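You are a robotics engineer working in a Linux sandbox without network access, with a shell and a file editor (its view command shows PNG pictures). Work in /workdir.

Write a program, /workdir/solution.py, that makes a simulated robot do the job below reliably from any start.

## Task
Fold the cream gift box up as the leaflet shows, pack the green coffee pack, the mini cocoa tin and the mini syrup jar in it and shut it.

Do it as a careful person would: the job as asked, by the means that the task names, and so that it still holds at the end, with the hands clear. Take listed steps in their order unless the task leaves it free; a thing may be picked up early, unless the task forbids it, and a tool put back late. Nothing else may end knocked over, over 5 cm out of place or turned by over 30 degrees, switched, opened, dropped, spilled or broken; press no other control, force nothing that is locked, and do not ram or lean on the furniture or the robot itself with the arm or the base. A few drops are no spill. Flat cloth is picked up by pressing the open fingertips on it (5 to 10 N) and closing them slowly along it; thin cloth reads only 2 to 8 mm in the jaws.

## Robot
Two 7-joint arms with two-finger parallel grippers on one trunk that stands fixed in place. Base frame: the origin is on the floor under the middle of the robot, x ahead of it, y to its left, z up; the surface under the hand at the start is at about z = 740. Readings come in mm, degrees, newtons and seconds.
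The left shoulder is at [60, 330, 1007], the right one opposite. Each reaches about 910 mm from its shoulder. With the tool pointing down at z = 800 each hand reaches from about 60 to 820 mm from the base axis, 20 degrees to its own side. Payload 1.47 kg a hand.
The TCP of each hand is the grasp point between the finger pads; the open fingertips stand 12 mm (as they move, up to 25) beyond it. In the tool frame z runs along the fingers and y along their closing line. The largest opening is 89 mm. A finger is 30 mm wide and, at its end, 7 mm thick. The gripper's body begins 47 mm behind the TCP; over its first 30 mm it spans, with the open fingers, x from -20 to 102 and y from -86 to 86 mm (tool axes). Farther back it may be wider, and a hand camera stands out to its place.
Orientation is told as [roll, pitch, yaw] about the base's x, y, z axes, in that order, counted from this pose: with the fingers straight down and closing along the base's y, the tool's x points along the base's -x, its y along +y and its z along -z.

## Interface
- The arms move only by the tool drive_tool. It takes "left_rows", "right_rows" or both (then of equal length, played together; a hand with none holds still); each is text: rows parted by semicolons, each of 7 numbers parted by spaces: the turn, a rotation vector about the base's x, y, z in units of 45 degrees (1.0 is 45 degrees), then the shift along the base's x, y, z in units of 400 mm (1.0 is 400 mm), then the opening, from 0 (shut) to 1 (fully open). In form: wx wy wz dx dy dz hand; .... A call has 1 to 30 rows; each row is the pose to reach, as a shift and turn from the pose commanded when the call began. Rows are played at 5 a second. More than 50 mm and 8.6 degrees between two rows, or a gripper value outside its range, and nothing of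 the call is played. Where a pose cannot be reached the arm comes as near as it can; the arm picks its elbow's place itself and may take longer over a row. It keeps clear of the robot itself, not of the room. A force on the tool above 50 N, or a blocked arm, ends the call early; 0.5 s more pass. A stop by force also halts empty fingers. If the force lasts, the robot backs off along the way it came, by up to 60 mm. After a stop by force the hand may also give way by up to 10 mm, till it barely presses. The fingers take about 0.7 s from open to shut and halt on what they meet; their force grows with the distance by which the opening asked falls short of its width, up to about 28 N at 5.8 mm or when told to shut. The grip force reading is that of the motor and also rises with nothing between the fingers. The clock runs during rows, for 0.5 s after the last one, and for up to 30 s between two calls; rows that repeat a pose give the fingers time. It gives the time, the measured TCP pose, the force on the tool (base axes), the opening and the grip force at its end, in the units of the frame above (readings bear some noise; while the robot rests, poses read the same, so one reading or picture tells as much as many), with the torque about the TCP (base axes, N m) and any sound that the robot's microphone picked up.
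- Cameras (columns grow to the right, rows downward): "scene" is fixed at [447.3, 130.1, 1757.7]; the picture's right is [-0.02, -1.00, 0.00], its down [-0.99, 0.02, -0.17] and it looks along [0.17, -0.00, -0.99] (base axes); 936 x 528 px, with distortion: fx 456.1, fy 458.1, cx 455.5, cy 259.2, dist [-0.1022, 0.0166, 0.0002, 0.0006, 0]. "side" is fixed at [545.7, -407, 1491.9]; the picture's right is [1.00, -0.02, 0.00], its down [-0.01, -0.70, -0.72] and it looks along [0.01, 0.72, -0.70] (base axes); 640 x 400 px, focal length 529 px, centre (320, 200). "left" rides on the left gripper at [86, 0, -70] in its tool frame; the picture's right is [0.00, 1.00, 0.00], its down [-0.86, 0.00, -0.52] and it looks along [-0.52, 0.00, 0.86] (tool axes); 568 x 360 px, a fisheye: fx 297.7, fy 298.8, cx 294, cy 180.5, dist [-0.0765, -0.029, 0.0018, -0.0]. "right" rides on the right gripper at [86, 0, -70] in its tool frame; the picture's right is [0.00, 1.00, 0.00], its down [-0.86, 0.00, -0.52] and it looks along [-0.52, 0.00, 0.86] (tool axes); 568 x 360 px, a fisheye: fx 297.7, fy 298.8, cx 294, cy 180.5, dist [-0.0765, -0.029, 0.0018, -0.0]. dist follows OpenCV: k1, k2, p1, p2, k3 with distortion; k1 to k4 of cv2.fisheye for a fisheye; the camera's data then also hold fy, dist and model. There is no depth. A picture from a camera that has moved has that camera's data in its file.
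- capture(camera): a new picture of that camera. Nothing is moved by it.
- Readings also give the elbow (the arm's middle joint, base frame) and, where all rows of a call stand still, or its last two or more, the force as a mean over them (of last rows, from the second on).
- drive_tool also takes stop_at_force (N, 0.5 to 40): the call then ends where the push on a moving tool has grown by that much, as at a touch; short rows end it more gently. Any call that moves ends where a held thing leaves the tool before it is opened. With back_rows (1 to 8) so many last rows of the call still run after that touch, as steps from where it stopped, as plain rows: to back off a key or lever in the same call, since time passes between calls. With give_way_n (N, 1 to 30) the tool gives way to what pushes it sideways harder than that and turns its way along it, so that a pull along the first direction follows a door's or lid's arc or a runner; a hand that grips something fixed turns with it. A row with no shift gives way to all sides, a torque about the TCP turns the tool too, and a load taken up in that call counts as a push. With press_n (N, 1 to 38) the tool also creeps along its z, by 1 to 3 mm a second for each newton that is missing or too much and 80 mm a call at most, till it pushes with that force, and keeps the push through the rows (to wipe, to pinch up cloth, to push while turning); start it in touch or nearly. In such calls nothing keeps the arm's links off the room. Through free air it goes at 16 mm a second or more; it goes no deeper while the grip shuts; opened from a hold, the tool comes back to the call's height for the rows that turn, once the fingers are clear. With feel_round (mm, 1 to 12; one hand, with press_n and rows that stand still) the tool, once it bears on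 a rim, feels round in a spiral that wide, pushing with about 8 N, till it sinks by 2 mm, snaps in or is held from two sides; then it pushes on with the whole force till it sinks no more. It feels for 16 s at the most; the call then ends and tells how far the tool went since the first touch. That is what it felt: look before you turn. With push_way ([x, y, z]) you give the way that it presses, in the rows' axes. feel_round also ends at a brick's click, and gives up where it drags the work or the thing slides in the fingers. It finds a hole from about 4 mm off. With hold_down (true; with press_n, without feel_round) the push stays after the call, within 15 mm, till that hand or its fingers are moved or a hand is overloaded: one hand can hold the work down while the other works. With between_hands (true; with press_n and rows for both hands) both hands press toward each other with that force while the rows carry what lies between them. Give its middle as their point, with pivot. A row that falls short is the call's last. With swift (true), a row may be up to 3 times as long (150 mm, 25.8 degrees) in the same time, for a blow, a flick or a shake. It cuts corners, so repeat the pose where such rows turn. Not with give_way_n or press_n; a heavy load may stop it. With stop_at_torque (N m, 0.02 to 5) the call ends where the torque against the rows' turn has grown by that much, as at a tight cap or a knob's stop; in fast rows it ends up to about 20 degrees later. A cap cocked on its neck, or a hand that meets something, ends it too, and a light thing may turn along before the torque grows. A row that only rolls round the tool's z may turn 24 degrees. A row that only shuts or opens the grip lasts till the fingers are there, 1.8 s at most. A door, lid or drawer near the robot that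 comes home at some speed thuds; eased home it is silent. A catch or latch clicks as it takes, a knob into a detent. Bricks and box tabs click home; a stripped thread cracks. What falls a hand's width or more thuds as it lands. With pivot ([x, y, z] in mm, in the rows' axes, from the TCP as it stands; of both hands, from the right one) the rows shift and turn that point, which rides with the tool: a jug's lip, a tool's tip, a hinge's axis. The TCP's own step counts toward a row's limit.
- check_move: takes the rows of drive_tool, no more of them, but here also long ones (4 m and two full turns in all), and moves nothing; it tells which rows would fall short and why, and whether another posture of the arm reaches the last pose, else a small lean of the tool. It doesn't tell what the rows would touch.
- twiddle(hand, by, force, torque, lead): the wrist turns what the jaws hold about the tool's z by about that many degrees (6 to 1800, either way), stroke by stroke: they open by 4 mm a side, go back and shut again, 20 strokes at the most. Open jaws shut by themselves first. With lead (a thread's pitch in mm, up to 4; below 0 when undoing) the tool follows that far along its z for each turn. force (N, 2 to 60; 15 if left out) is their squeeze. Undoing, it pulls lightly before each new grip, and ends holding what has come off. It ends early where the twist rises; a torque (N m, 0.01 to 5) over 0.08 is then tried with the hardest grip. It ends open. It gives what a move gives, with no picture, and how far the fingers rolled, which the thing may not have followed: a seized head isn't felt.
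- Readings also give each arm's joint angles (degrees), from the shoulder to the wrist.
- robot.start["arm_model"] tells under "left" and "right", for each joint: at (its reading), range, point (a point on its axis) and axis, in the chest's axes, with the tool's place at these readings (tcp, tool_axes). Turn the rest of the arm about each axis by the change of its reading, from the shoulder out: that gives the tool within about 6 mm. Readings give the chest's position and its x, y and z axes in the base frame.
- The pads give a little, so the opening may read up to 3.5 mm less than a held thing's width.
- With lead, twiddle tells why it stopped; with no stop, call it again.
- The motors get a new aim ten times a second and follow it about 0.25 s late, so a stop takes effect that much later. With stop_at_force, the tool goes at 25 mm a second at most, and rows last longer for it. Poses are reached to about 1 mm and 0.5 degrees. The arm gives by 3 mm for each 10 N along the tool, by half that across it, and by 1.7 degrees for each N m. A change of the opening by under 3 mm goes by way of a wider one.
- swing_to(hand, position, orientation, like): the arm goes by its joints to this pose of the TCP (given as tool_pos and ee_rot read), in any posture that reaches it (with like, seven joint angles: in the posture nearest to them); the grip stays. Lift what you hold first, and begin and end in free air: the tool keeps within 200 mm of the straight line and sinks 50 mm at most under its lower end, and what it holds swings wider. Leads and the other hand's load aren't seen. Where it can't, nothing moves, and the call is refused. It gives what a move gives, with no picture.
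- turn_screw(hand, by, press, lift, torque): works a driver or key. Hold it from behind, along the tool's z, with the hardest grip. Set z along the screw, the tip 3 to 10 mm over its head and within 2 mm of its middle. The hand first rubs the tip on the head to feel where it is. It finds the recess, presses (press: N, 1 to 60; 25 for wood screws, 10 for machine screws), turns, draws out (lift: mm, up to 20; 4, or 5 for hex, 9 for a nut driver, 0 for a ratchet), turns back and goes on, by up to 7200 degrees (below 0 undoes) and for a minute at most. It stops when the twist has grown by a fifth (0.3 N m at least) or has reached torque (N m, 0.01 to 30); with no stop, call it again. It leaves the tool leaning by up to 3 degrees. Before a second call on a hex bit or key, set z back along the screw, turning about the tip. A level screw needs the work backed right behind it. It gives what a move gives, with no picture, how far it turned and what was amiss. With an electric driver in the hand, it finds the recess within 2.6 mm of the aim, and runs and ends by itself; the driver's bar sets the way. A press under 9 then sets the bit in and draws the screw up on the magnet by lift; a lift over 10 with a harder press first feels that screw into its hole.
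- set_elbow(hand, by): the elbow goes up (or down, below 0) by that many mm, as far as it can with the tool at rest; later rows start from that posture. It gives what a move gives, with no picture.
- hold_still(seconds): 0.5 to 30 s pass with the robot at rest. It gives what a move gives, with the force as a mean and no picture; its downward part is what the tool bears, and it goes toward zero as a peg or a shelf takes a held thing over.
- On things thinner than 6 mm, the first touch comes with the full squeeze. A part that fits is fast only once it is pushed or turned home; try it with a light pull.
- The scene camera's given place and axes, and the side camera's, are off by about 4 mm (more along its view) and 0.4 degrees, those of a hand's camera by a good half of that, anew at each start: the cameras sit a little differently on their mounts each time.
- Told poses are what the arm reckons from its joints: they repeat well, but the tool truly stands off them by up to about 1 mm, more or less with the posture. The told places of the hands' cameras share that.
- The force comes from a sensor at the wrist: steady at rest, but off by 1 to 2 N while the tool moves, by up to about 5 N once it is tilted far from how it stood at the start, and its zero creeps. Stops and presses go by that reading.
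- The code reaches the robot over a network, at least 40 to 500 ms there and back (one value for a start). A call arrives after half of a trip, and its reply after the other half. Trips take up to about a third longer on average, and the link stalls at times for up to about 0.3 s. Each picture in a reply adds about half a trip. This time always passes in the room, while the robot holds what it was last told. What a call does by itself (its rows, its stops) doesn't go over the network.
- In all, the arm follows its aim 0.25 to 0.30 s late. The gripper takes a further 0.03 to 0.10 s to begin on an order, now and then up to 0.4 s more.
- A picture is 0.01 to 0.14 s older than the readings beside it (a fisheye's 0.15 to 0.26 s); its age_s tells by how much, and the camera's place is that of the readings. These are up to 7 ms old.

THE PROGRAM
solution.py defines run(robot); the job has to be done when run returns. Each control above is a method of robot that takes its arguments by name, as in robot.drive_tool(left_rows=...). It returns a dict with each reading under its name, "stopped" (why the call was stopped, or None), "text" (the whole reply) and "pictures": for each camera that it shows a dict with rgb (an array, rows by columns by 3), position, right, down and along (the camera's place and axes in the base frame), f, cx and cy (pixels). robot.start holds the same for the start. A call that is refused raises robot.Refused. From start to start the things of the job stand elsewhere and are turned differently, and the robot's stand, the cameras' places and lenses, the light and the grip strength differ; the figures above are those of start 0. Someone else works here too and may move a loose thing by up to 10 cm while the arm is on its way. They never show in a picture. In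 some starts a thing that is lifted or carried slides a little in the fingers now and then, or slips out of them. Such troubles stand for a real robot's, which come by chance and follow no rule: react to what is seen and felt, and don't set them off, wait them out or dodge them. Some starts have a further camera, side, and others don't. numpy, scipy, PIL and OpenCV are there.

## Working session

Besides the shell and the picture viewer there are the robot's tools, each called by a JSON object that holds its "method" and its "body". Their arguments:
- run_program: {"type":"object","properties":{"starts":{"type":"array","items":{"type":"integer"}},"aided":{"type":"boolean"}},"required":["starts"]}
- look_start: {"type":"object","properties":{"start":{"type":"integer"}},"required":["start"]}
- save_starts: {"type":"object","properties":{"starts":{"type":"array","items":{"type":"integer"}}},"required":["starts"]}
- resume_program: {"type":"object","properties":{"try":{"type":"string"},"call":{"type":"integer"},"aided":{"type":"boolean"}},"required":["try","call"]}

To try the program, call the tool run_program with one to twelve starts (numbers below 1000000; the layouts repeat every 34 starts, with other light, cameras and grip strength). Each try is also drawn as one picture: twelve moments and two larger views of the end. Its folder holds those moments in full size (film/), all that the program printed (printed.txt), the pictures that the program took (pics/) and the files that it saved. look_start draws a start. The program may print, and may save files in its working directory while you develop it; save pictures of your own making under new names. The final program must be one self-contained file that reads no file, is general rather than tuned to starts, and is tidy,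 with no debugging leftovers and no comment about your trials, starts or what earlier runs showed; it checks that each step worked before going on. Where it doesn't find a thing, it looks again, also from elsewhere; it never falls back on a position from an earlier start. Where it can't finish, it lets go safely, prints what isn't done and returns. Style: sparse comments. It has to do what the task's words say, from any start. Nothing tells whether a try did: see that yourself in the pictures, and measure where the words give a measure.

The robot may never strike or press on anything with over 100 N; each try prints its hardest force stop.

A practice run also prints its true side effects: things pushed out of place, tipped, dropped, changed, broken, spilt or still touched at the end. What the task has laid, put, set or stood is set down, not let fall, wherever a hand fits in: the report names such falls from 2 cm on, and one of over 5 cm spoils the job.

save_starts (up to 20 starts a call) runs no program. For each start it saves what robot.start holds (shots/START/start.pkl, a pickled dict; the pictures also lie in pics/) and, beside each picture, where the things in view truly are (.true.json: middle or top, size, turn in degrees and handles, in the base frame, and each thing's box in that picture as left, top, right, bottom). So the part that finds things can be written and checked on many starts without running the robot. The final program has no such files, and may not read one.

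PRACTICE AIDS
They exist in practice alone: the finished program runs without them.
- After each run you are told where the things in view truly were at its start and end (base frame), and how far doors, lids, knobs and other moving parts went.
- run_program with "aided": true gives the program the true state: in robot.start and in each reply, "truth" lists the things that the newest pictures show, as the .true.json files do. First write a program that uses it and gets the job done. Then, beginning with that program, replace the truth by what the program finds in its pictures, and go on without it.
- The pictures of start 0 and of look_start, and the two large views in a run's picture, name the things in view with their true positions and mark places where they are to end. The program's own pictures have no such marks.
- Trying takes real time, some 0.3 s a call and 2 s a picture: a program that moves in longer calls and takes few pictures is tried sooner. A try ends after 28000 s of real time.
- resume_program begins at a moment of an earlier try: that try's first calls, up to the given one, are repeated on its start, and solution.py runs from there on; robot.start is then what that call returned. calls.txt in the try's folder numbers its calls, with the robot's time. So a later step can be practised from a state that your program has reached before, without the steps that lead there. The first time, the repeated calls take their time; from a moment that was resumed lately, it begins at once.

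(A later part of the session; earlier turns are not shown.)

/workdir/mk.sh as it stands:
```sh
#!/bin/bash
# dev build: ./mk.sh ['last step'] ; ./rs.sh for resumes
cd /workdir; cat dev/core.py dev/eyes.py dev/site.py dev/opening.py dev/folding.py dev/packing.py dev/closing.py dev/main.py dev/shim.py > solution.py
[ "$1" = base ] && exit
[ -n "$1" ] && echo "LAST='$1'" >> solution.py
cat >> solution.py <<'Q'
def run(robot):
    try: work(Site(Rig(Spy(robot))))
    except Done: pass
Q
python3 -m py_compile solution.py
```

```bash
cd /workdir; cat runs/091*/log.txt runs/092*/log.txt; grep -h "^down\|^squeezed\|^drawn\|^let go\|^rim at" runs/072_start329/log.txt runs/072_start350/log.txt runs/072_start324/log.txt | cut -c1-190
```

```text
now c3 t293 F=91 Lfe=90 Lbe=90 Lo=90 Lt=67 Li=85 Rfe=90 Rbe=90 Ro=37 box[467, 81, 741] 0 t0
box [466.8  80.7 740. ] -0.026520633026544258
left [-4.6 83.9 17.8] 36.3 [-0.8 -0.8  0.9] [-74.2 -57.5  98.5 136.6  75.4  54.3 153.8] [ 0.1 -7.9 -0.6]
right [  2.  -90.3   9.5] 3.3 [ 0.3 -0.3  7.6] [  34.5   23.     4.8  124.6  -17.8   26.1 -125.2] [ 0.1 -9.5 -0.4]
now c3 t297 Lfe=90 Lbe=90 Lo=90 Lt=66 Li=114 Rfe=90 Rbe=90 Ro=37 box[467, 81, 742] 0 t0
box [467.3  81.  740. ] -0.21562720017989534
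left [-4.8 90.2 18. ] 9.3 [-0.4  0.6 -0.6] [-74.6 -57.1  98.3 137.2  75.7  54.2 152.6] [-0.2 -8.  -0.3]
right [  1.7 -90.1   9.5] 3.3 [0.4 0.5 7.4] [  34.4   23.     4.8  124.6  -17.7   26.  -125.2] [ 0.2 -9.4 -0.3]
down L c166 t327 F[-0.2 -1.   0.6] gap36.0/0.7 F~91 B~85 Lfe=89 Lbe=90 Lo=88 Lt=95 Li=57 Rfe=90 Rbe=90 Ro=32 box[471, -35, 741] 1 t0
squeezed L c168 t332 F[-0.8  0.4  2. ] gap9.1/7.5 F~91 B~85 Lfe=90 Lbe=90 Lo=90 Lt=71 Li=109 Rfe=90 Rbe=90 Ro=31 box[472, -33, 741] 0 t0
drawn L c171 t336 F[-0.5 -0.9  9. ] gap9.1/8.2 F~91 B~85 Lfe=90 Lbe=89 Lo=90 Lt=80 Li=100 Rfe=90 Rbe=90 Ro=31 box[472, -33, 741] 0 t0
let go L c174 t341 F[-0.7 -0.2 -1. ] gap0.0/17.7 F~91 B~85 Lfe=89 Lbe=89 Lo=90 Lt=80 Li=99 Rfe=90 Rbe=90 Ro=31 box[472, -33, 742] 0 t0
rim at 55.1 L c181 t348 F[-1.7 -0.4 16.7] gap0.0/15.9 F~91 B~85 Lfe=90 Lbe=90 Lo=90 Lt=94 Li=85 Rfe=90 Rbe=90 Ro=31 box[472, -34, 741] 0 t0
down R c195 t376 F[0.9 1.2 2.4] gap36.4/0.6 F~85 B~85 Lfe=89 Lbe=89 Lo=90 Lt=94 Li=87 Rfe=89 Rbe=89 Ro=88 Rt=94 Ri=56 box[472, -36, 741] 0 t0
squeezed R c197 t381 F[ 1.1 -0.8  2.7] gap9.4/9.2 F~85 B~85 Lfe=89 Lbe=89 Lo=90 Lt=94 Li=87 Rfe=90 Rbe=90 Ro=90 Rt=72 Ri=108 box[473, -36, 741] 0 t0
drawn R c201 t386 F[1.5 1.3 9.2] gap9.4/9.5 F~85 B~85 Lfe=89 Lbe=89 Lo=90 Lt=94 Li=87 Rfe=89 Rbe=89 Ro=90 Rt=82 Ri=99 box[473, -36, 741] 0 t0
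let go R c204 t391 F[ 0.7  0.3 -0.1] gap0.0/18.3 F~85 B~85 Lfe=89 Lbe=89 Lo=90 Lt=94 Li=87 Rfe=89 Rbe=89 Ro=89 Rt=82 Ri=97 box[472, -36, 741] 0 t0
rim at 55.6 R c211 t399 F[-0.9 -0.7 19. ] gap0.0/15.8 F~85 B~85 Lfe=89 Lbe=89 Lo=90 Lt=94 Li=87 Rfe=90 Rbe=90 Ro=90 Rt=92 Ri=87 box[472, -36, 741] 0 t0
down at 0.0 L c238 t444 F[-1.5  0.2  1.1] gap73.8/20.9 F=85 B=85 Lfe=89 Lbe=89 Lo=89 Lt=92 Li=87 Rfe~89 Rbe~89 Ro~89 Rt~92 Ri=87 box[472, -36, 741] 0 t0
down at -2.0 L c281 t510 F[-1.9  0.7  3.8] gap41.3/21.2 F=84 B=85 Lfe=89 Lbe=89 Lo=89 Lt=92 Li=87 Rfe~89 Rbe~89 Ro~89 Rt=92 Ri=87 box[472, -36, 741] 0 t0
down L c164 t291 F[ 0.7 -1.3  2.3] gap36.5/0.8 F~91 B~85 Lfe=89 Lbe=90 Lo=88 Lt=97 Li=53 Rfe=90 Rbe=90 Ro=34 box[466, 17, 741] 0 t0
squeezed L c166 t295 F[0.4 2.5 1.2] gap9.1/17.5 F~91 B~85 Lfe=90 Lbe=90 Lo=90 Lt=72 Li=108 Rfe=90 Rbe=90 Ro=34 box[466, 17, 741] 0 t0
drawn L c171 t301 F[ 1.3 -2.6  7.3] gap9.7/10.4 F~91 B~85 Lfe=90 Lbe=89 Lo=90 Lt=83 Li=97 Rfe=90 Rbe=90 Ro=34 box[466, 17, 741] 0 t0
let go L c174 t306 F[0.1 0.2 0.9] gap0.0/22.7 F~91 B~85 Lfe=89 Lbe=89 Lo=90 Lt=83 Li=96 Rfe=90 Rbe=90 Ro=34 box[466, 17, 742] 0 t0
rim at 55.9 L c182 t313 F[-2.   0.8 20.8] gap0.0/22.6 F~91 B~85 Lfe=90 Lbe=90 Lo=90 Lt=94 Li=85 Rfe=90 Rbe=90 Ro=34 box[466, 17, 741] 0 t0
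down R c196 t336 F[0.7 1.1 1.4] gap36.5/0.4 F~85 B~86 Lfe=89 Lbe=89 Lo=90 Lt=94 Li=86 Rfe=90 Rbe=90 Ro=88 Rt=95 Ri=55 box[466, 17, 741] -1 t0
squeezed R c198 t341 F[ 1.  -2.9  0.3] gap9.7/17.3 F~85 B~86 Lfe=89 Lbe=89 Lo=90 Lt=94 Li=86 Rfe=90 Rbe=90 Ro=90 Rt=76 Ri=104 box[466, 17, 741] -1 t0
drawn R c204 t348 F[-0.2  0.6  9.3] gap9.7/11.6 F~85 B~86 Lfe=89 Lbe=89 Lo=90 Lt=94 Li=86 Rfe=89 Rbe=89 Ro=90 Rt=83 Ri=97 box[466, 17, 741] -1 t0
let go R c207 t352 F[ 0.5 -0.3 -0.2] gap0.0/21.1 F~85 B~86 Lfe=89 Lbe=89 Lo=90 Lt=94 Li=86 Rfe=89 Rbe=89 Ro=89 Rt=83 Ri=96 box[466, 17, 741] -1 t0
rim at 55.3 R c215 t360 F[-0.1 -0.3 17.1] gap0.0/22.1 F~85 B~86 Lfe=89 Lbe=89 Lo=90 Lt=94 Li=86 Rfe=90 Rbe=90 Ro=90 Rt=93 Ri=86 box[466, 17, 741] -1 t0
down at 0.0 L c240 t398 F[-0.8  0.4  3.3] gap75.2/27.6 F=85 B=85 Lfe=89 Lbe=89 Lo=89 Lt=93 Li=86 Rfe~89 Rbe~89 Ro~89 Rt~93 Ri=86 box[465, 17, 741] -1 t0
down at -2.0 L c271 t436 F[-1.8  0.8  5.8] gap41.2/27.3 F=85 B=85 Lfe=89 Lbe=89 Lo=89 Lt=93 Li=86 Rfe~89 Rbe~89 Ro~89 Rt=93 Ri=86 box[465, 17, 741] -1 t0
down at 6.0 L c294 t473 F[-0.8  0.2  3.1] gap44.1/27.4 F=85 B=85 Lfe~89 Lbe=89 Lo~89 Lt=93 Li=86 Rfe=89 Rbe=89 Ro=89 Rt=93 Ri=86 box[465, 19, 741] -1 t0
down at -2.0 L c319 t506 F[-1.   0.9  4.4] gap39.5/28.1 F=85 B=85 Lfe~89 Lbe~89 Lo~89 Lt=93 Li=86 Rfe=89 Rbe=89 Ro=89 Rt=93 Ri=86 box[465, 19, 741] -1 t0
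down L c162 t282 F[ 0.6 -0.7  2.1] gap35.9/1.0 F~91 B~84 Lfe=89 Lbe=89 Lo=88 Lt=93 Li=58 Rfe=90 Rbe=90 Ro=34 box[455, -35, 741] 0 t0
squeezed L c164 t286 F[-0.3  2.6  0.5] gap9.7/13.7 F~91 B~84 Lfe=90 Lbe=90 Lo=90 Lt=70 Li=110 Rfe=89 Rbe=89 Ro=30 box[455, -33, 742] 0 t0
drawn L c169 t292 F[ 0.8 -1.8  7.3] gap9.7/9.8 F~91 B~84 Lfe=90 Lbe=89 Lo=90 Lt=81 Li=99 Rfe=90 Rbe=90 Ro=30 box[455, -33, 741] 0 t0
let go L c172 t296 F[-0.5  0.   0.5] gap0.0/16.5 F~91 B~84 Lfe=89 Lbe=89 Lo=90 Lt=81 Li=98 Rfe=90 Rbe=90 Ro=30 box[455, -33, 741] 0 t0
rim at 55.8 L c179 t303 F[-1.2  0.3 17.6] gap0.0/14.5 F~91 B~84 Lfe=90 Lbe=90 Lo=90 Lt=91 Li=88 Rfe=90 Rbe=90 Ro=30 box[455, -34, 741] 0 t0
down R c193 t327 F[0.6 1.4 2.3] gap36.5/1.3 F~84 B~84 Lfe=89 Lbe=89 Lo=90 Lt=91 Li=90 Rfe=90 Rbe=89 Ro=88 Rt=92 Ri=59 box[456, -35, 741] 0 t0
squeezed R c195 t332 F[0.3 0.  0.4] gap9.7/9.4 F~84 B~84 Lfe=89 Lbe=89 Lo=89 Lt=91 Li=90 Rfe=90 Rbe=90 Ro=90 Rt=72 Ri=109 box[455, -35, 742] 0 t0
drawn R c199 t336 F[2.2 3.  6.4] gap9.1/9.2 F~84 B~84 Lfe=89 Lbe=89 Lo=89 Lt=91 Li=90 Rfe=89 Rbe=89 Ro=90 Rt=81 Ri=99 box[456, -35, 741] 0 t0
let go R c202 t340 F[0.3 0.4 0.2] gap0.0/17.1 F~84 B~84 Lfe=89 Lbe=89 Lo=89 Lt=91 Li=90 Rfe=89 Rbe=89 Ro=89 Rt=81 Ri=98 box[456, -35, 741] 0 t0
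rim at 56.1 R c209 t347 F[-0.7  0.3 19.4] gap0.0/14.8 F~84 B~84 Lfe=89 Lbe=89 Lo=89 Lt=91 Li=90 Rfe=90 Rbe=90 Ro=90 Rt=89 Ri=90 box[456, -35, 741] 0 t0
down at 0.0 L c239 t390 F[-1.1  0.9  2.6] gap41.6/21.3 F=84 B=84 Lfe=89 Lbe=89 Lo=89 Lt=89 Li=90 Rfe~89 Rbe~89 Ro~89 Rt=89 Ri=90 box[455, -34, 741] 0 t0
down at 4.0 L c263 t422 F[-1.7  0.8  3.6] gap43.5/21.3 F=84 B=84 Lfe~89 Lbe=89 Lo~89 Lt=89 Li=90 Rfe=89 Rbe=89 Ro=89 Rt=89 Ri=90 box[455, -32, 741] 0 t0
down at 0.0 L c289 t456 F[-1.3  1.1  2.4] gap40.1/20.8 F=84 B=84 Lfe~89 Lbe~89 Lo~89 Lt=89 Li=90 Rfe=89 Rbe=89 Ro=89 Rt=89 Ri=90 box[455, -32, 741] 0 t0
```

```bash
cd /workdir
./mk.sh 'lock the left wall'; cat >> solution.py <<'Q'
_ll=lock_left
def lock_left(site):
    global VERB
    VERB=True; _ll(site)
Q
grep -h "^ears\|^gauge back" runs/072_*/log.txt | sed 's/ Lfe.*//' | cut -c1-90 | grep -v "gauge back [567]" | head -30; sed -n 1,75p dev/eyes.py
```

```text
ears R c179 t308 F[-0.5  0.5  7.6] gap3.1/20.5 F=91 B~63
gauge back 87 (24/2) c181 t308 F=91 B~63
ears R c151 t261 F[1.8 0.7 8.5] gap3.2/18.2 F=91 B~62
gauge back 84 (79/2) c153 t261 F=91 B~62
ears R c168 t293 F[2.  0.3 7.2] gap3.2/25.3 F=91 B~62
gauge back 87 (37/3) c170 t293 F=91 B~62
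ears R c155 t304 F[2.8 1.  4.6] gap3.1/18.7 F=91 B~63
gauge back 87 (38/2) c157 t304 F=91 B~63
ears R c161 t278 F[1.1 1.3 7.9] gap3.2/23.9 F=91 B~62
gauge back 84 (88/2) c163 t278 F=91 B~62
ears R c154 t284 F[2.  0.2 8. ] gap3.1/17.3 F=91 B~63
gauge back 84 (77/1) c156 t284 F=91 B~63
ears R c151 t326 F[2.1 1.8 8.7] gap3.2/22.7 F=91 B~63
gauge back 87 (37/3) c153 t326 F=91 B~63
ears R c155 t297 F[1.7 1.5 7.4] gap3.2/19.5 F=91 B~62
gauge back 84 (83/3) c157 t297 F=91 B~62
ears R c155 t290 F[0.9 1.1 5.4] gap3.2/25.0 F=91 B~62
gauge back 84 (74/2) c157 t290 F=91 B~62
ears R c170 t281 F[2.3 1.5 8.3] gap3.1/25.1 F=91 B~62
gauge back 84 (52/3) c172 t281 F=91 B~62
ears R c194 t327 F[1.6 0.2 5.6] gap3.2/24.9 F=91 B~62
gauge back 84 (72/1) c196 t327 F=91 B~62
ears R c153 t269 F[1.2 0.8 9. ] gap3.2/25.2 F=91 B~62
gauge back 85 (39/2) c155 t269 F=91 B~62


# The blank, in the frame of its base: x toward the lid, y to the left. Hinges lie at half the card's thickness.
CARD, HALF_DEPTH, HALF_WIDTH, HEIGHT = 2.6, 51.4, 93.2, 51.1
EAR_HINGE, LID, WING_HINGE = 90., 99.7, 82.


def mirrored(half):
    return half + [(x, -y) for x, y in half[::-1]]


def panels():
    """Name, parent, hinge point, hinge axis and outline of each panel of the flat blank."""
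    top = HALF_DEPTH + HEIGHT
    yield 'base', None, (0, 0), X, mirrored([(-52, 93.2), (52, 93.2)])
    yield 'front', 'base', (-HALF_DEPTH, 0), Y, mirrored([(-91, 3), (-94, 8), (-102, 11), (-102, 91), (-51, 91)])
    yield 'back', 'base', (HALF_DEPTH, 0), -Y, mirrored([(51, 90), (top, 90)])
    yield 'lid', 'back', (top, 0), -Y, mirrored([(top, 82), (top + LID, 82)])
    yield 'tuck', 'lid', (top + LID, 0), -Y, mirrored([(202, 77), (227, 77), (237, 74.3), (244.3, 67), (247, 57)])
    for side, hand in HAND.items():
        for name, parent, hinge, outline in (
                ('front ear', 'front', EAR_HINGE, [(-54, 90), (-54, 138), (-85, 138), (-99, 114), (-100, 90)]),
                ('back ear', 'back', EAR_HINGE, [(54, 90), (54, 138), (85, 138), (99, 114), (100, 90)]),
                ('wall', 'base', HALF_WIDTH, [(-52.5, 93), (-52.5, 144.3), (52.5, 144.3), (52.5, 93)]),
                ('rim', hand + ' wall', 144.3, [(-52, 144), (-49, 151.1), (49, 151.1), (52, 144)]),
                ('inner wall', hand + ' rim', 151.1, [(-49, 151), (-46, 201.5), (46, 201.5), (49, 151)]),
                ('wing', 'lid', WING_HINGE, [(106, 82), (110, 95), (120, 105), (150, 124), (181, 124), (196, 82)])):
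            yield hand + ' ' + name, parent, (0, side * hinge), side * X, [(x, side * y) for x, y in outline]


def card_shape(angles, loose=()):
    """The faces of the box with its creases at these angles, each with whether it hangs on no loose crease."""
    placed, firm, faces = {None: WORLD}, {None: True}, []
    for name, parent, hinge, axis, outline in panels():
        hinge, turn = np.array([*hinge, CARD / 2]), rot(axis, angles.get(name, 0))
        placed[name], firm[name] = placed[parent].sub(hinge - turn @ hinge, turn), firm[parent] and name not in loose
        faces += [(placed[name].out([(x, y, z) for x, y in outline]), firm[name]) for z in (0, CARD)]
    return faces


def prism(outline, height):
    low, high = (np.array([(x, y, z) for x, y in outline], float) for z in (0, height))
    sides = [np.array([low[k - 1], low[k], high[k], high[k - 1]]) for k in range(len(low))]
    return [(face, True) for face in [low, high] + sides]


def ring(face, step):
    """Points along the edges of a face, and the way each edge runs."""
    points, ways = [], []
    for a, b in zip(face, np.roll(face, -1, 0)):
        n = int(np.linalg.norm(b - a) / step) + 1
        points += [a + (b - a) * (k + .5) / n for k in range(n)]
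        ways += [unit(b - a)] * n
    return np.array(points), np.array(ways)


def yellowness(rgb):
    """Low on the blue table and higher on everything that lies on it, in light and shade alike."""
    level = np.log(rgb + 6)
    return (level[..., 0] + level[..., 1]) / 2 - level[..., 2]


class View:
    """A picture. The mount is the camera's error: a shift (mm) and a turn (degrees) in its own axes."""

    def __init__(self, picture, mount):
        self.data, self.mount = picture, mount
        self.rgb = picture['rgb'].astype(np.float32)
        self.told = Frame(picture['position'], np.stack([picture[k] for k in ('right', 'down', 'along')], 1))

    def pixels(self, points):
        camera = self.told.sub(self.mount[:3], Rotation.from_rotvec(np.radians(self.mount[3:])).as_matrix())
        x, y, z = np.moveaxis(camera.into(points), -1, 0)
        k = self.data.get('dist', np.zeros(5))
        off = np.hypot(x, y) + 1e-9
```

{"method": "run_program", "body": {"starts": [224], "aided": true}}

```text
start 224: the program ran to its end; ended at 395 s after 220 calls; force stops 1, the hardest at 50 N; side effects: gift right front ear is still touched; gift right back ear is still touched; gift right side is still touched; picture: runs/093_start224/film.png
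truly, at the start (base frame, mm): cream gift box middle [489.0, 233.0, 741.0], turned -70.0 degrees; green coffee pack middle [724.0, 505.0, 756.0], turned -91.0 degrees; cream gift box inside top [493.0, 234.0, 743.0], turned -70.0 degrees; mini cocoa tin middle [449.0, 559.0, 758.0], turned -128.0 degrees; mini syrup jar middle [541.0, 556.0, 760.0], turned -9.0 degrees; cream gift box right front ear middle [457.0, 101.0, 741.0], turned to -0.0 degrees (shut 90.0, open 0.0); cream gift box right wall top middle [540.0, 94.0, 741.0], turned to -0.0 degrees (shut 90.0, open 0.0); cream gift box right outer wall middle [530.0, 121.0, 741.0], turned to -0.0 degrees (shut 90.0, open 0.0); cream gift box right inner wall middle [550.0, 68.0, 741.0], turned to 0.0 degrees (shut 90.0, open 0.0); cream gift box front wall middle [417.0, 206.0, 741.0], turned to 0.0 degrees (shut 90.0, open 0.0); cream gift box right back ear middle [599.0, 153.0, 741.0], turned to 0.0 degrees (shut 90.0, open 0.0); cream gift box left inner wall middle [429.0, 398.0, 741.0], turned to 0.0 degrees (shut 90.0, open 0.0); cream gift box left wall top middle [439.0, 372.0, 741.0], turned to -0.0 degrees (shut 90.0, open 0.0); cream gift box back wall middle [562.0, 259.0, 741.0], turned to -0.0 degrees (shut 90.0, open 0.0); cream gift box left outer wall middle [449.0, 344.0, 741.0], turned to -0.0 degrees (shut 90.0, open 0.0); cream gift box right lid wing middle [668.0, 191.0, 741.0], turned to 0.0 degrees (shut 90.0, open 0.0)
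truly, at the end (base frame, mm): cream gift box middle [469.0, 83.0, 742.0], turned -91.0 degrees; green coffee pack middle [724.0, 505.0, 756.0], turned -91.0 degrees; cream gift box inside top [473.0, 83.0, 743.0], turned -91.0 degrees; mini cocoa tin middle [449.0, 559.0, 758.0], turned -128.0 degrees; mini syrup jar middle [541.0, 556.0, 760.0], turned -9.0 degrees; cream gift box right front ear middle [439.0, -7.0, 765.0], turned to 89.9 degrees (shut 90.0, open 0.0); cream gift box right outer wall middle [468.0, -34.0, 752.0], turned to 24.5 degrees (shut 90.0, open 0.0); cream gift box right back ear middle [500.0, -8.0, 767.0], turned to 89.8 degrees (shut 90.0, open 0.0); cream gift box right wall top middle [468.0, -60.0, 764.0], turned to 1.2 degrees (shut 90.0, open 0.0); cream gift box left wall top middle [470.0, 173.0, 793.0], turned to 93.7 degrees (shut 90.0, open 0.0); cream gift box left lid wing middle [531.0, 182.0, 843.0], turned to 0.8 degrees (shut 90.0, open 0.0); cream gift box right inner wall middle [467.0, -85.0, 777.0], turned to 1.3 degrees (shut 90.0, open 0.0); cream gift box left inner wall middle [470.0, 169.0, 768.0], turned to 85.5 degrees (shut 90.0, open 0.0); cream gift box left outer wall middle [470.0, 176.0, 768.0], turned to 89.4 degrees (shut 90.0, open 0.0); cream gift box right lid wing middle [529.0, -19.0, 843.0], turned to 0.2 degrees (shut 90.0, open 0.0); cream gift box left front ear middle [441.0, 173.0, 766.0], turned to 89.4 degrees (shut 90.0, open 0.0)
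truly, parts that move: cream gift box right front ear turns from 90 (shut) to 0 (open) degrees: -0 at the start, -0 to 155.2 on the way, 89.9 at the end; cream gift box right wall top turns from 90 (shut) to 0 (open) degrees: -0 at the start, -0 to 7.8 on the way, 1.2 at the end; cream gift box right outer wall turns from 90 (shut) to 0 (open) degrees: -0 at the start, -0 to 82 on the way, 24.5 at the end; cream gift box right inner wall turns from 90 (shut) to 0 (open) degrees: 0 at the start, 0 to 6.8 on the way, 1.3 at the end; cream gift box front wall turns from 90 (shut) to 0 (open) degrees: 0 at the start, 0 to 90.7 on the way, 90.3 at the end; cream gift box right back ear turns from 90 (shut) to 0 (open) degrees: 0 at the start, -0.7 to 147.7 on the way, 89.8 at the end; cream gift box left inner wall turns from 90 (shut) to 0 (open) degrees: 0 at the start, 0 to 109 on the way, 85.5 at the end; cream gift box left wall top turns from 90 (shut) to 0 (open) degrees: -0 at the start, -0 to 94.9 on the way, 93.7 at the end
```

```bash
cd /workdir; ls runs/093_start224/*.pkl; grep -n "Trouble\| ! " runs/093_start224/log.txt | cut -c1-200; sed -n '/== lock the left/,$p' runs/093_start224/log.txt | grep -v swing | sed 's/ box\[/ [/; s/ t0$//' | cut -c1-175 | head -60
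```

```text
runs/093_start224/state_0.pkl
runs/093_start224/state_10.pkl
runs/093_start224/state_138.pkl
runs/093_start224/state_153.pkl
runs/093_start224/state_177.pkl
runs/093_start224/state_220.pkl
runs/093_start224/state_47.pkl
runs/093_start224/state_95.pkl
30:   ! call 41 stopped in row 11 (left hand): the force on the tool passed its limit at 50 N (the reading {}
32:Trouble in the step "raise the front wall": a move was stopped: stopped in row 11 (left hand): the force on the tool passed its limit at 50 N (the readings are from after the stop); the commanded p
127:   ! call 208  {'heard': 'click'}
== lock the left wall c177 t330 F=88 B=62 Lfe=81 Lbe=78 Lo=32 Rfe=81 Rbe~85 Ro=35 [469, 83, 743] 0 t1
locate [468.2  83.8] -1.0 share 0.55/0.55 c179 t330 F=88 B=62 Lfe=81 Lbe=78 Lo=32 Rfe=82 Rbe~85 Ro=35 [469, 83, 743] 0 t1
plan 0 least 28 R c179 t330 F[-0.2 -0.2  0.4] gap0.0/19.5 F=88 B=62 Lfe=81 Lbe=78 Lo=32 Rfe=82 Rbe~85 Ro=35 [469, 83, 743] 0 t1
   . R [  3.8 -95.1  80.3] c180 t336 F[-0.1 -0.3  0.5] gap30.3/0.0 F=88 B~62 Lfe=81 Lbe=78 Lo=32 Rfe=82 Rbe=75 Ro=35 [469, 83, 742] 0 t1
   . R [  3.9 -95.5  27.1] c181 t338 F[-0.2 -0.2  0.7] gap30.3/0.0 F=88 B~62 Lfe=81 Lbe=78 Lo=32 Rfe=82 Rbe=75 Ro=35 [469, 83, 742] 0 t1
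   . R [  4.  -89.4  26.9] c182 t340 F[-0.2 -0.3  0.1] gap9.9/0.2 F=88 B~62 Lfe=81 Lbe=78 Lo=32 Rfe=87 Rbe=86 Ro=35 [469, 83, 742] 0 t1
   . R [  3.6 -89.7  26.7] c183 t341 F[ 0. -1.  0.] gap3.3/21.5 F=88 B~62 Lfe=81 Lbe=78 Lo=32 Rfe=91 Rbe=90 Ro=35 [469, 83, 742] 0 t1
take pair of ears R c183 t341 F[ 0. -1.  0.] gap3.3/21.5 F=88 B~62 Lfe=81 Lbe=78 Lo=32 Rfe=91 Rbe=90 Ro=35 [469, 83, 742] 0 t1
   . R [  3.4 -88.8  26.4] c184 t342 F[-2.2 -2.1  6.8] gap3.3/20.4 F=88 B~62 Lfe=81 Lbe=78 Lo=32 Rfe=92 Rbe=91 Ro=35 [470, 83, 742] 0 t1
   . R [  3.5 -88.1  25.2] c185 t344 F[-1.1 -1.4 12.5] gap3.3/21.1 F=89 B~62 Lfe=81 Lbe=78 Lo=30 Rfe=93 Rbe=92 Ro=35 [470, 83, 742] 0
   . R [  4.1 -87.8  24.3] c186 t345 F[-3.  -2.6 19.5] gap3.6/21.7 F=90 B~62 Lfe=81 Lbe=78 Lo=24 Rfe=94 Rbe=93 Ro=35 [469, 83, 742] 0
   . R [  3.4 -89.4  21. ] c187 t346 F[-0.4 -2.7 19.8] gap3.3/20.9 F=90 B~62 Lfe=82 Lbe=78 Lo=21 Rfe=91 Rbe=91 Ro=35 [469, 83, 742] 0
   . R [  2.5 -89.6  15.7] c188 t347 F[-0.2 -2.6 19.4] gap3.3/21.4 F=91 B~62 Lfe=82 Lbe=78 Lo=21 Rfe=91 Rbe=90 Ro=35 [469, 83, 742] 0
   . R [  1.7 -89.9  10.5] c189 t348 F[-0.2 -0.4 19.8] gap3.3/21.5 F=91 B~62 Lfe=82 Lbe=78 Lo=21 Rfe=90 Rbe=90 Ro=35 [469, 83, 742] 0
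   . R [  0.2 -90.    7.5] c190 t349 F[-0.7 -1.3 22. ] gap3.3/21.2 F=91 B~62 Lfe=83 Lbe=78 Lo=22 Rfe=90 Rbe=90 Ro=29 [469, 83, 742] 1
   . R [  0.8 -90.2   7.1] c191 t350 F[ 3.3  2.1 13. ] gap3.3/21.0 F=91 B~62 Lfe=83 Lbe=78 Lo=25 Rfe=90 Rbe=90 Ro=26 [469, 83, 742] 0
   . R [  0.3 -89.9   7.2] c192 t352 F[1.8 1.3 9.1] gap3.3/20.8 F=90 B~62 Lfe=84 Lbe=78 Lo=28 Rfe=90 Rbe=90 Ro=25 [469, 83, 742] 0
   . R [  0.2 -89.9   7.2] c193 t352 F[0.3 0.9 8.2] gap3.3/21.2 F=90 B~62 Lfe=84 Lbe=78 Lo=28 Rfe=90 Rbe=90 Ro=25 [469, 83, 742] 0
bears lag 7 R c193 t352 F[0.3 0.9 8.2] gap3.3/21.2 F=90 B~62 Lfe=84 Lbe=78 Lo=28 Rfe=90 Rbe=90 Ro=25 [469, 83, 742] 0
ears R c193 t352 F[0.3 0.9 8.2] gap3.3/21.2 F=90 B~62 Lfe=84 Lbe=78 Lo=28 Rfe=90 Rbe=90 Ro=25 [469, 83, 742] 0
gauge back 84 (56/2) c195 t352 F=90 B~62 Lfe=84 Lbe=78 Lo=29 Rfe=90 Rbe=90 Ro=25 [469, 83, 742] 0
   . L [-51.9  58.5  16.2] c196 t355 F[-0.8  0.2 -0.5] gap24.0/0.1 F=90 B~62 Lfe=84 Lbe=78 Lo=29 Rfe=90 Rbe=90 Ro=25 [469, 83, 742] 0
   . L [-51.8  70.3 105.6] c197 t356 F[-0.5  0.  -0.7] gap24.0/0.0 F=90 B=85 Lfe=84 Lbe~78 Lo~29 Rfe=90 Rbe=90 Ro=25 [469, 83, 742] 0
gauge front 90 (3/0) c199 t356 F=90 B=85 Lfe=84 Lbe~78 Lo~29 Rfe=90 Rbe=90 Ro=25 [469, 83, 742] 0
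   . L [-51.7  78.6 196.3] c200 t360 F[-0.8  0.1 -0.5] gap24.0/0.1 F=90 B=85 Lfe~84 Lbe~78 Lo~29 Rfe=90 Rbe=90 Ro=25 [469, 82, 742] 0
   . L [ -8.4 229.5  17.8] c202 t365 F[ 0.2  0.5 -0.3] gap0.0/18.6 F=90 B=85 Lfe~84 Lbe~78 Lo=29 Rfe=90 Rbe=90 Ro=25 [469, 82, 742] 0
   . L [-10.  106.6  81.3] c203 t369 F[0.6 1.2 0.3] gap0.0/18.5 F~90 B~85 Lfe=89 Lbe=89 Lo=85 Lt=4 Li=3 Rfe=90 Rbe=90 Ro=25 [469, 82, 742] 0
   . L [-4.7 84.3 18.6] c204 t373 F[-0.4 -1.2  1.3] gap36.9/0.3 F~90 B~85 Lfe=89 Lbe=90 Lo=88 Lt=95 Li=56 Rfe=90 Rbe=90 Ro=25 [469, 82, 741] 0
down L c204 t373 F[-0.4 -1.2  1.3] gap36.9/0.3 F~90 B~85 Lfe=89 Lbe=90 Lo=88 Lt=95 Li=56 Rfe=90 Rbe=90 Ro=25 [469, 82, 741] 0
   . L [-5.  89.7 18. ] c205 t377 F[-0.4  0.1 -0.2] gap11.1/2.8 F~90 B~85 Lfe=90 Lbe=89 Lo=90 Lt=71 Li=107 Rfe=90 Rbe=90 Ro=25 [469, 83, 741] -1
   . L [-5.1 90.3 18.4] c206 t378 F[-0.4  1.3 -0.4] gap9.6/7.5 F~90 B~85 Lfe=90 Lbe=90 Lo=90 Lt=71 Li=109 Rfe=90 Rbe=90 Ro=25 [469, 83, 742] -1
squeezed L c206 t378 F[-0.4  1.3 -0.4] gap9.6/7.5 F~90 B~85 Lfe=90 Lbe=90 Lo=90 Lt=71 Li=109 Rfe=90 Rbe=90 Ro=25 [469, 83, 742] -1
   . L [-5.2 90.2 16.8] c207 t379 F[-3.3  0.   7.6] gap9.6/7.3 F~90 B~85 Lfe=90 Lbe=89 Lo=90 Lt=80 Li=100 Rfe=90 Rbe=90 Ro=25 [469, 83, 741] -1
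   ! call 208  {'heard': 'click'}
   . L [-4.4 90.3 12.8] c208 t380 F[ 0.  -0.8  8.2] gap9.6/8.3 F~90 B~85 Lfe=90 Lbe=89 Lo=90 Lt=81 Li=100 Rfe=90 Rbe=90 Ro=25 [469, 83, 741] -1
   . L [-4.1 90.1  7.5] c209 t381 F[-0.4 -1.1  8. ] gap9.6/7.8 F~90 B~85 Lfe=90 Lbe=89 Lo=90 Lt=81 Li=99 Rfe=90 Rbe=90 Ro=24 [469, 83, 741] -1
bears lag 5 L c209 t381 F[-0.4 -1.1  8. ] gap9.6/7.8 F~90 B~85 Lfe=90 Lbe=89 Lo=90 Lt=81 Li=99 Rfe=90 Rbe=90 Ro=24 [469, 83, 741] -1
drawn L c209 t381 F[-0.4 -1.1  8. ] gap9.6/7.8 F~90 B~85 Lfe=90 Lbe=89 Lo=90 Lt=81 Li=99 Rfe=90 Rbe=90 Ro=24 [469, 83, 741] -1
   . L [-3.7 90.1  7.1] c210 t383 F[-0.5  0.  -0.6] gap15.9/0.0 F~90 B~85 Lfe=89 Lbe=89 Lo=90 Lt=81 Li=98 Rfe=90 Rbe=90 Ro=24 [469, 83, 742] -1
   . L [-4.7 88.8 66.2] c211 t385 F[-0.2  0.  -0.7] gap30.0/0.0 F~90 B~85 Lfe=89 Lbe=89 Lo=90 Lt=81 Li=98 Rfe=90 Rbe=90 Ro=24 [469, 83, 742] -1
   . L [-4.8 89.2 66.6] c212 t386 F[-0.3  0.2 -0.9] gap0.0/19.9 F~90 B~85 Lfe=89 Lbe=89 Lo=90 Lt=81 Li=98 Rfe=90 Rbe=90 Ro=24 [469, 83, 742] -1
let go L c212 t386 F[-0.3  0.2 -0.9] gap0.0/19.9 F~90 B~85 Lfe=89 Lbe=89 Lo=90 Lt=81 Li=98 Rfe=90 Rbe=90 Ro=24 [469, 83, 742] -1
   . L [-4.8 89.1 59.9] c213 t387 F[-0.5 -0.1 -0.5] gap0.0/19.7 F~90 B~85 Lfe=89 Lbe=89 Lo=90 Lt=81 Li=98 Rfe=90 Rbe=90 Ro=24 [469, 83, 742] -1
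   . L [-4.7 89.4 57.8] c214 t388 F[-0.5  0.1 -0.3] gap0.0/19.4 F~90 B~85 Lfe=89 Lbe=89 Lo=90 Lt=81 Li=98 Rfe=90 Rbe=90 Ro=24 [469, 83, 742] -1
   . L [-4.7 89.3 57.1] c215 t389 F[-1.  -0.2  2.2] gap0.0/19.6 F~90 B~85 Lfe=89 Lbe=89 Lo=90 Lt=81 Li=98 Rfe=90 Rbe=90 Ro=24 [469, 83, 741] -1
   . L [-4.7 89.3 56.8] c216 t390 F[-2.6 -0.2  6.2] gap0.0/18.3 F~90 B~85 Lfe=89 Lbe=89 Lo=90 Lt=81 Li=98 Rfe=90 Rbe=90 Ro=24 [469, 83, 741] -1
   . L [-4.5 88.8 56.2] c217 t391 F[-3.3  0.2 13.5] gap0.0/17.7 F~90 B~85 Lfe=90 Lbe=90 Lo=90 Lt=90 Li=89 Rfe=90 Rbe=90 Ro=24 [469, 83, 741] -1
   . L [-4.5 88.5 55.8] c218 t392 F[-3.6  0.  18.5] gap0.0/17.9 F~90 B~85 Lfe=90 Lbe=90 Lo=90 Lt=94 Li=86 Rfe=90 Rbe=90 Ro=24 [469, 83, 741] -1
   . L [-4.5 88.7 56. ] c219 t393 F[ 0.3 -0.9 17.2] gap0.0/18.1 F~90 B~85 Lfe=90 Lbe=90 Lo=90 Lt=94 Li=86 Rfe=90 Rbe=90 Ro=24 [469, 83, 741] -1
bears lag 10 L c219 t393 F[ 0.3 -0.9 17.2] gap0.0/18.1 F~90 B~85 Lfe=90 Lbe=90 Lo=90 Lt=94 Li=86 Rfe=90 Rbe=90 Ro=24 [469, 83, 741] -1
rim at 56.0 L c219 t393 F[ 0.3 -0.9 17.2] gap0.0/18.1 F~90 B~85 Lfe=90 Lbe=90 Lo=90 Lt=94 Li=86 Rfe=90 Rbe=90 Ro=24 [469, 83, 741] -1
   . L [ -5.2  88.9 100. ] c220 t395 F[-0.4 -0.2 -0.6] gap0.0/19.6 F~90 B~85 Lfe=89 Lbe~90 Lo=89 Lt=94 Li=86 Rfe=90 Rbe=90 Ro=24 [469, 83, 742] -1
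```

```bash
cd /workdir && ls && wc -l dev/*.py tmp/final_v3.py solution.py && cat fin.py
```

```text
__pycache__
dev
dev_ctx11
dev_ctx4
fin.py
last.sh
lg.sh
mk.sh
mon.sh
pics
rs.sh
runs
shots
solution.py
start0
tmp
   122 dev/closing.py
   490 dev/core.py
   252 dev/eyes.py
   243 dev/folding.py
    56 dev/main.py
   290 dev/opening.py
   159 dev/packing.py
    96 dev/shim.py
   199 dev/site.py
  1786 tmp/final_v3.py
  1915 solution.py
  5608 total
import re,py_compile,subprocess
src=''.join(open('/workdir/dev/%s.py'%k).read() for k in 'core eyes site opening folding packing closing main'.split())
src=re.sub(r", lambda: note\([^()]*\)","",src)
src=re.sub(r"(?m)^ +note\(.*\)\n","",src)
assert 'note(' not in src
open('/workdir/solution.py','w').write(src)
py_compile.compile('/workdir/solution.py',doraise=True)
print(len(src.splitlines()),'lines', max(map(len,src.splitlines())),'max width')
```

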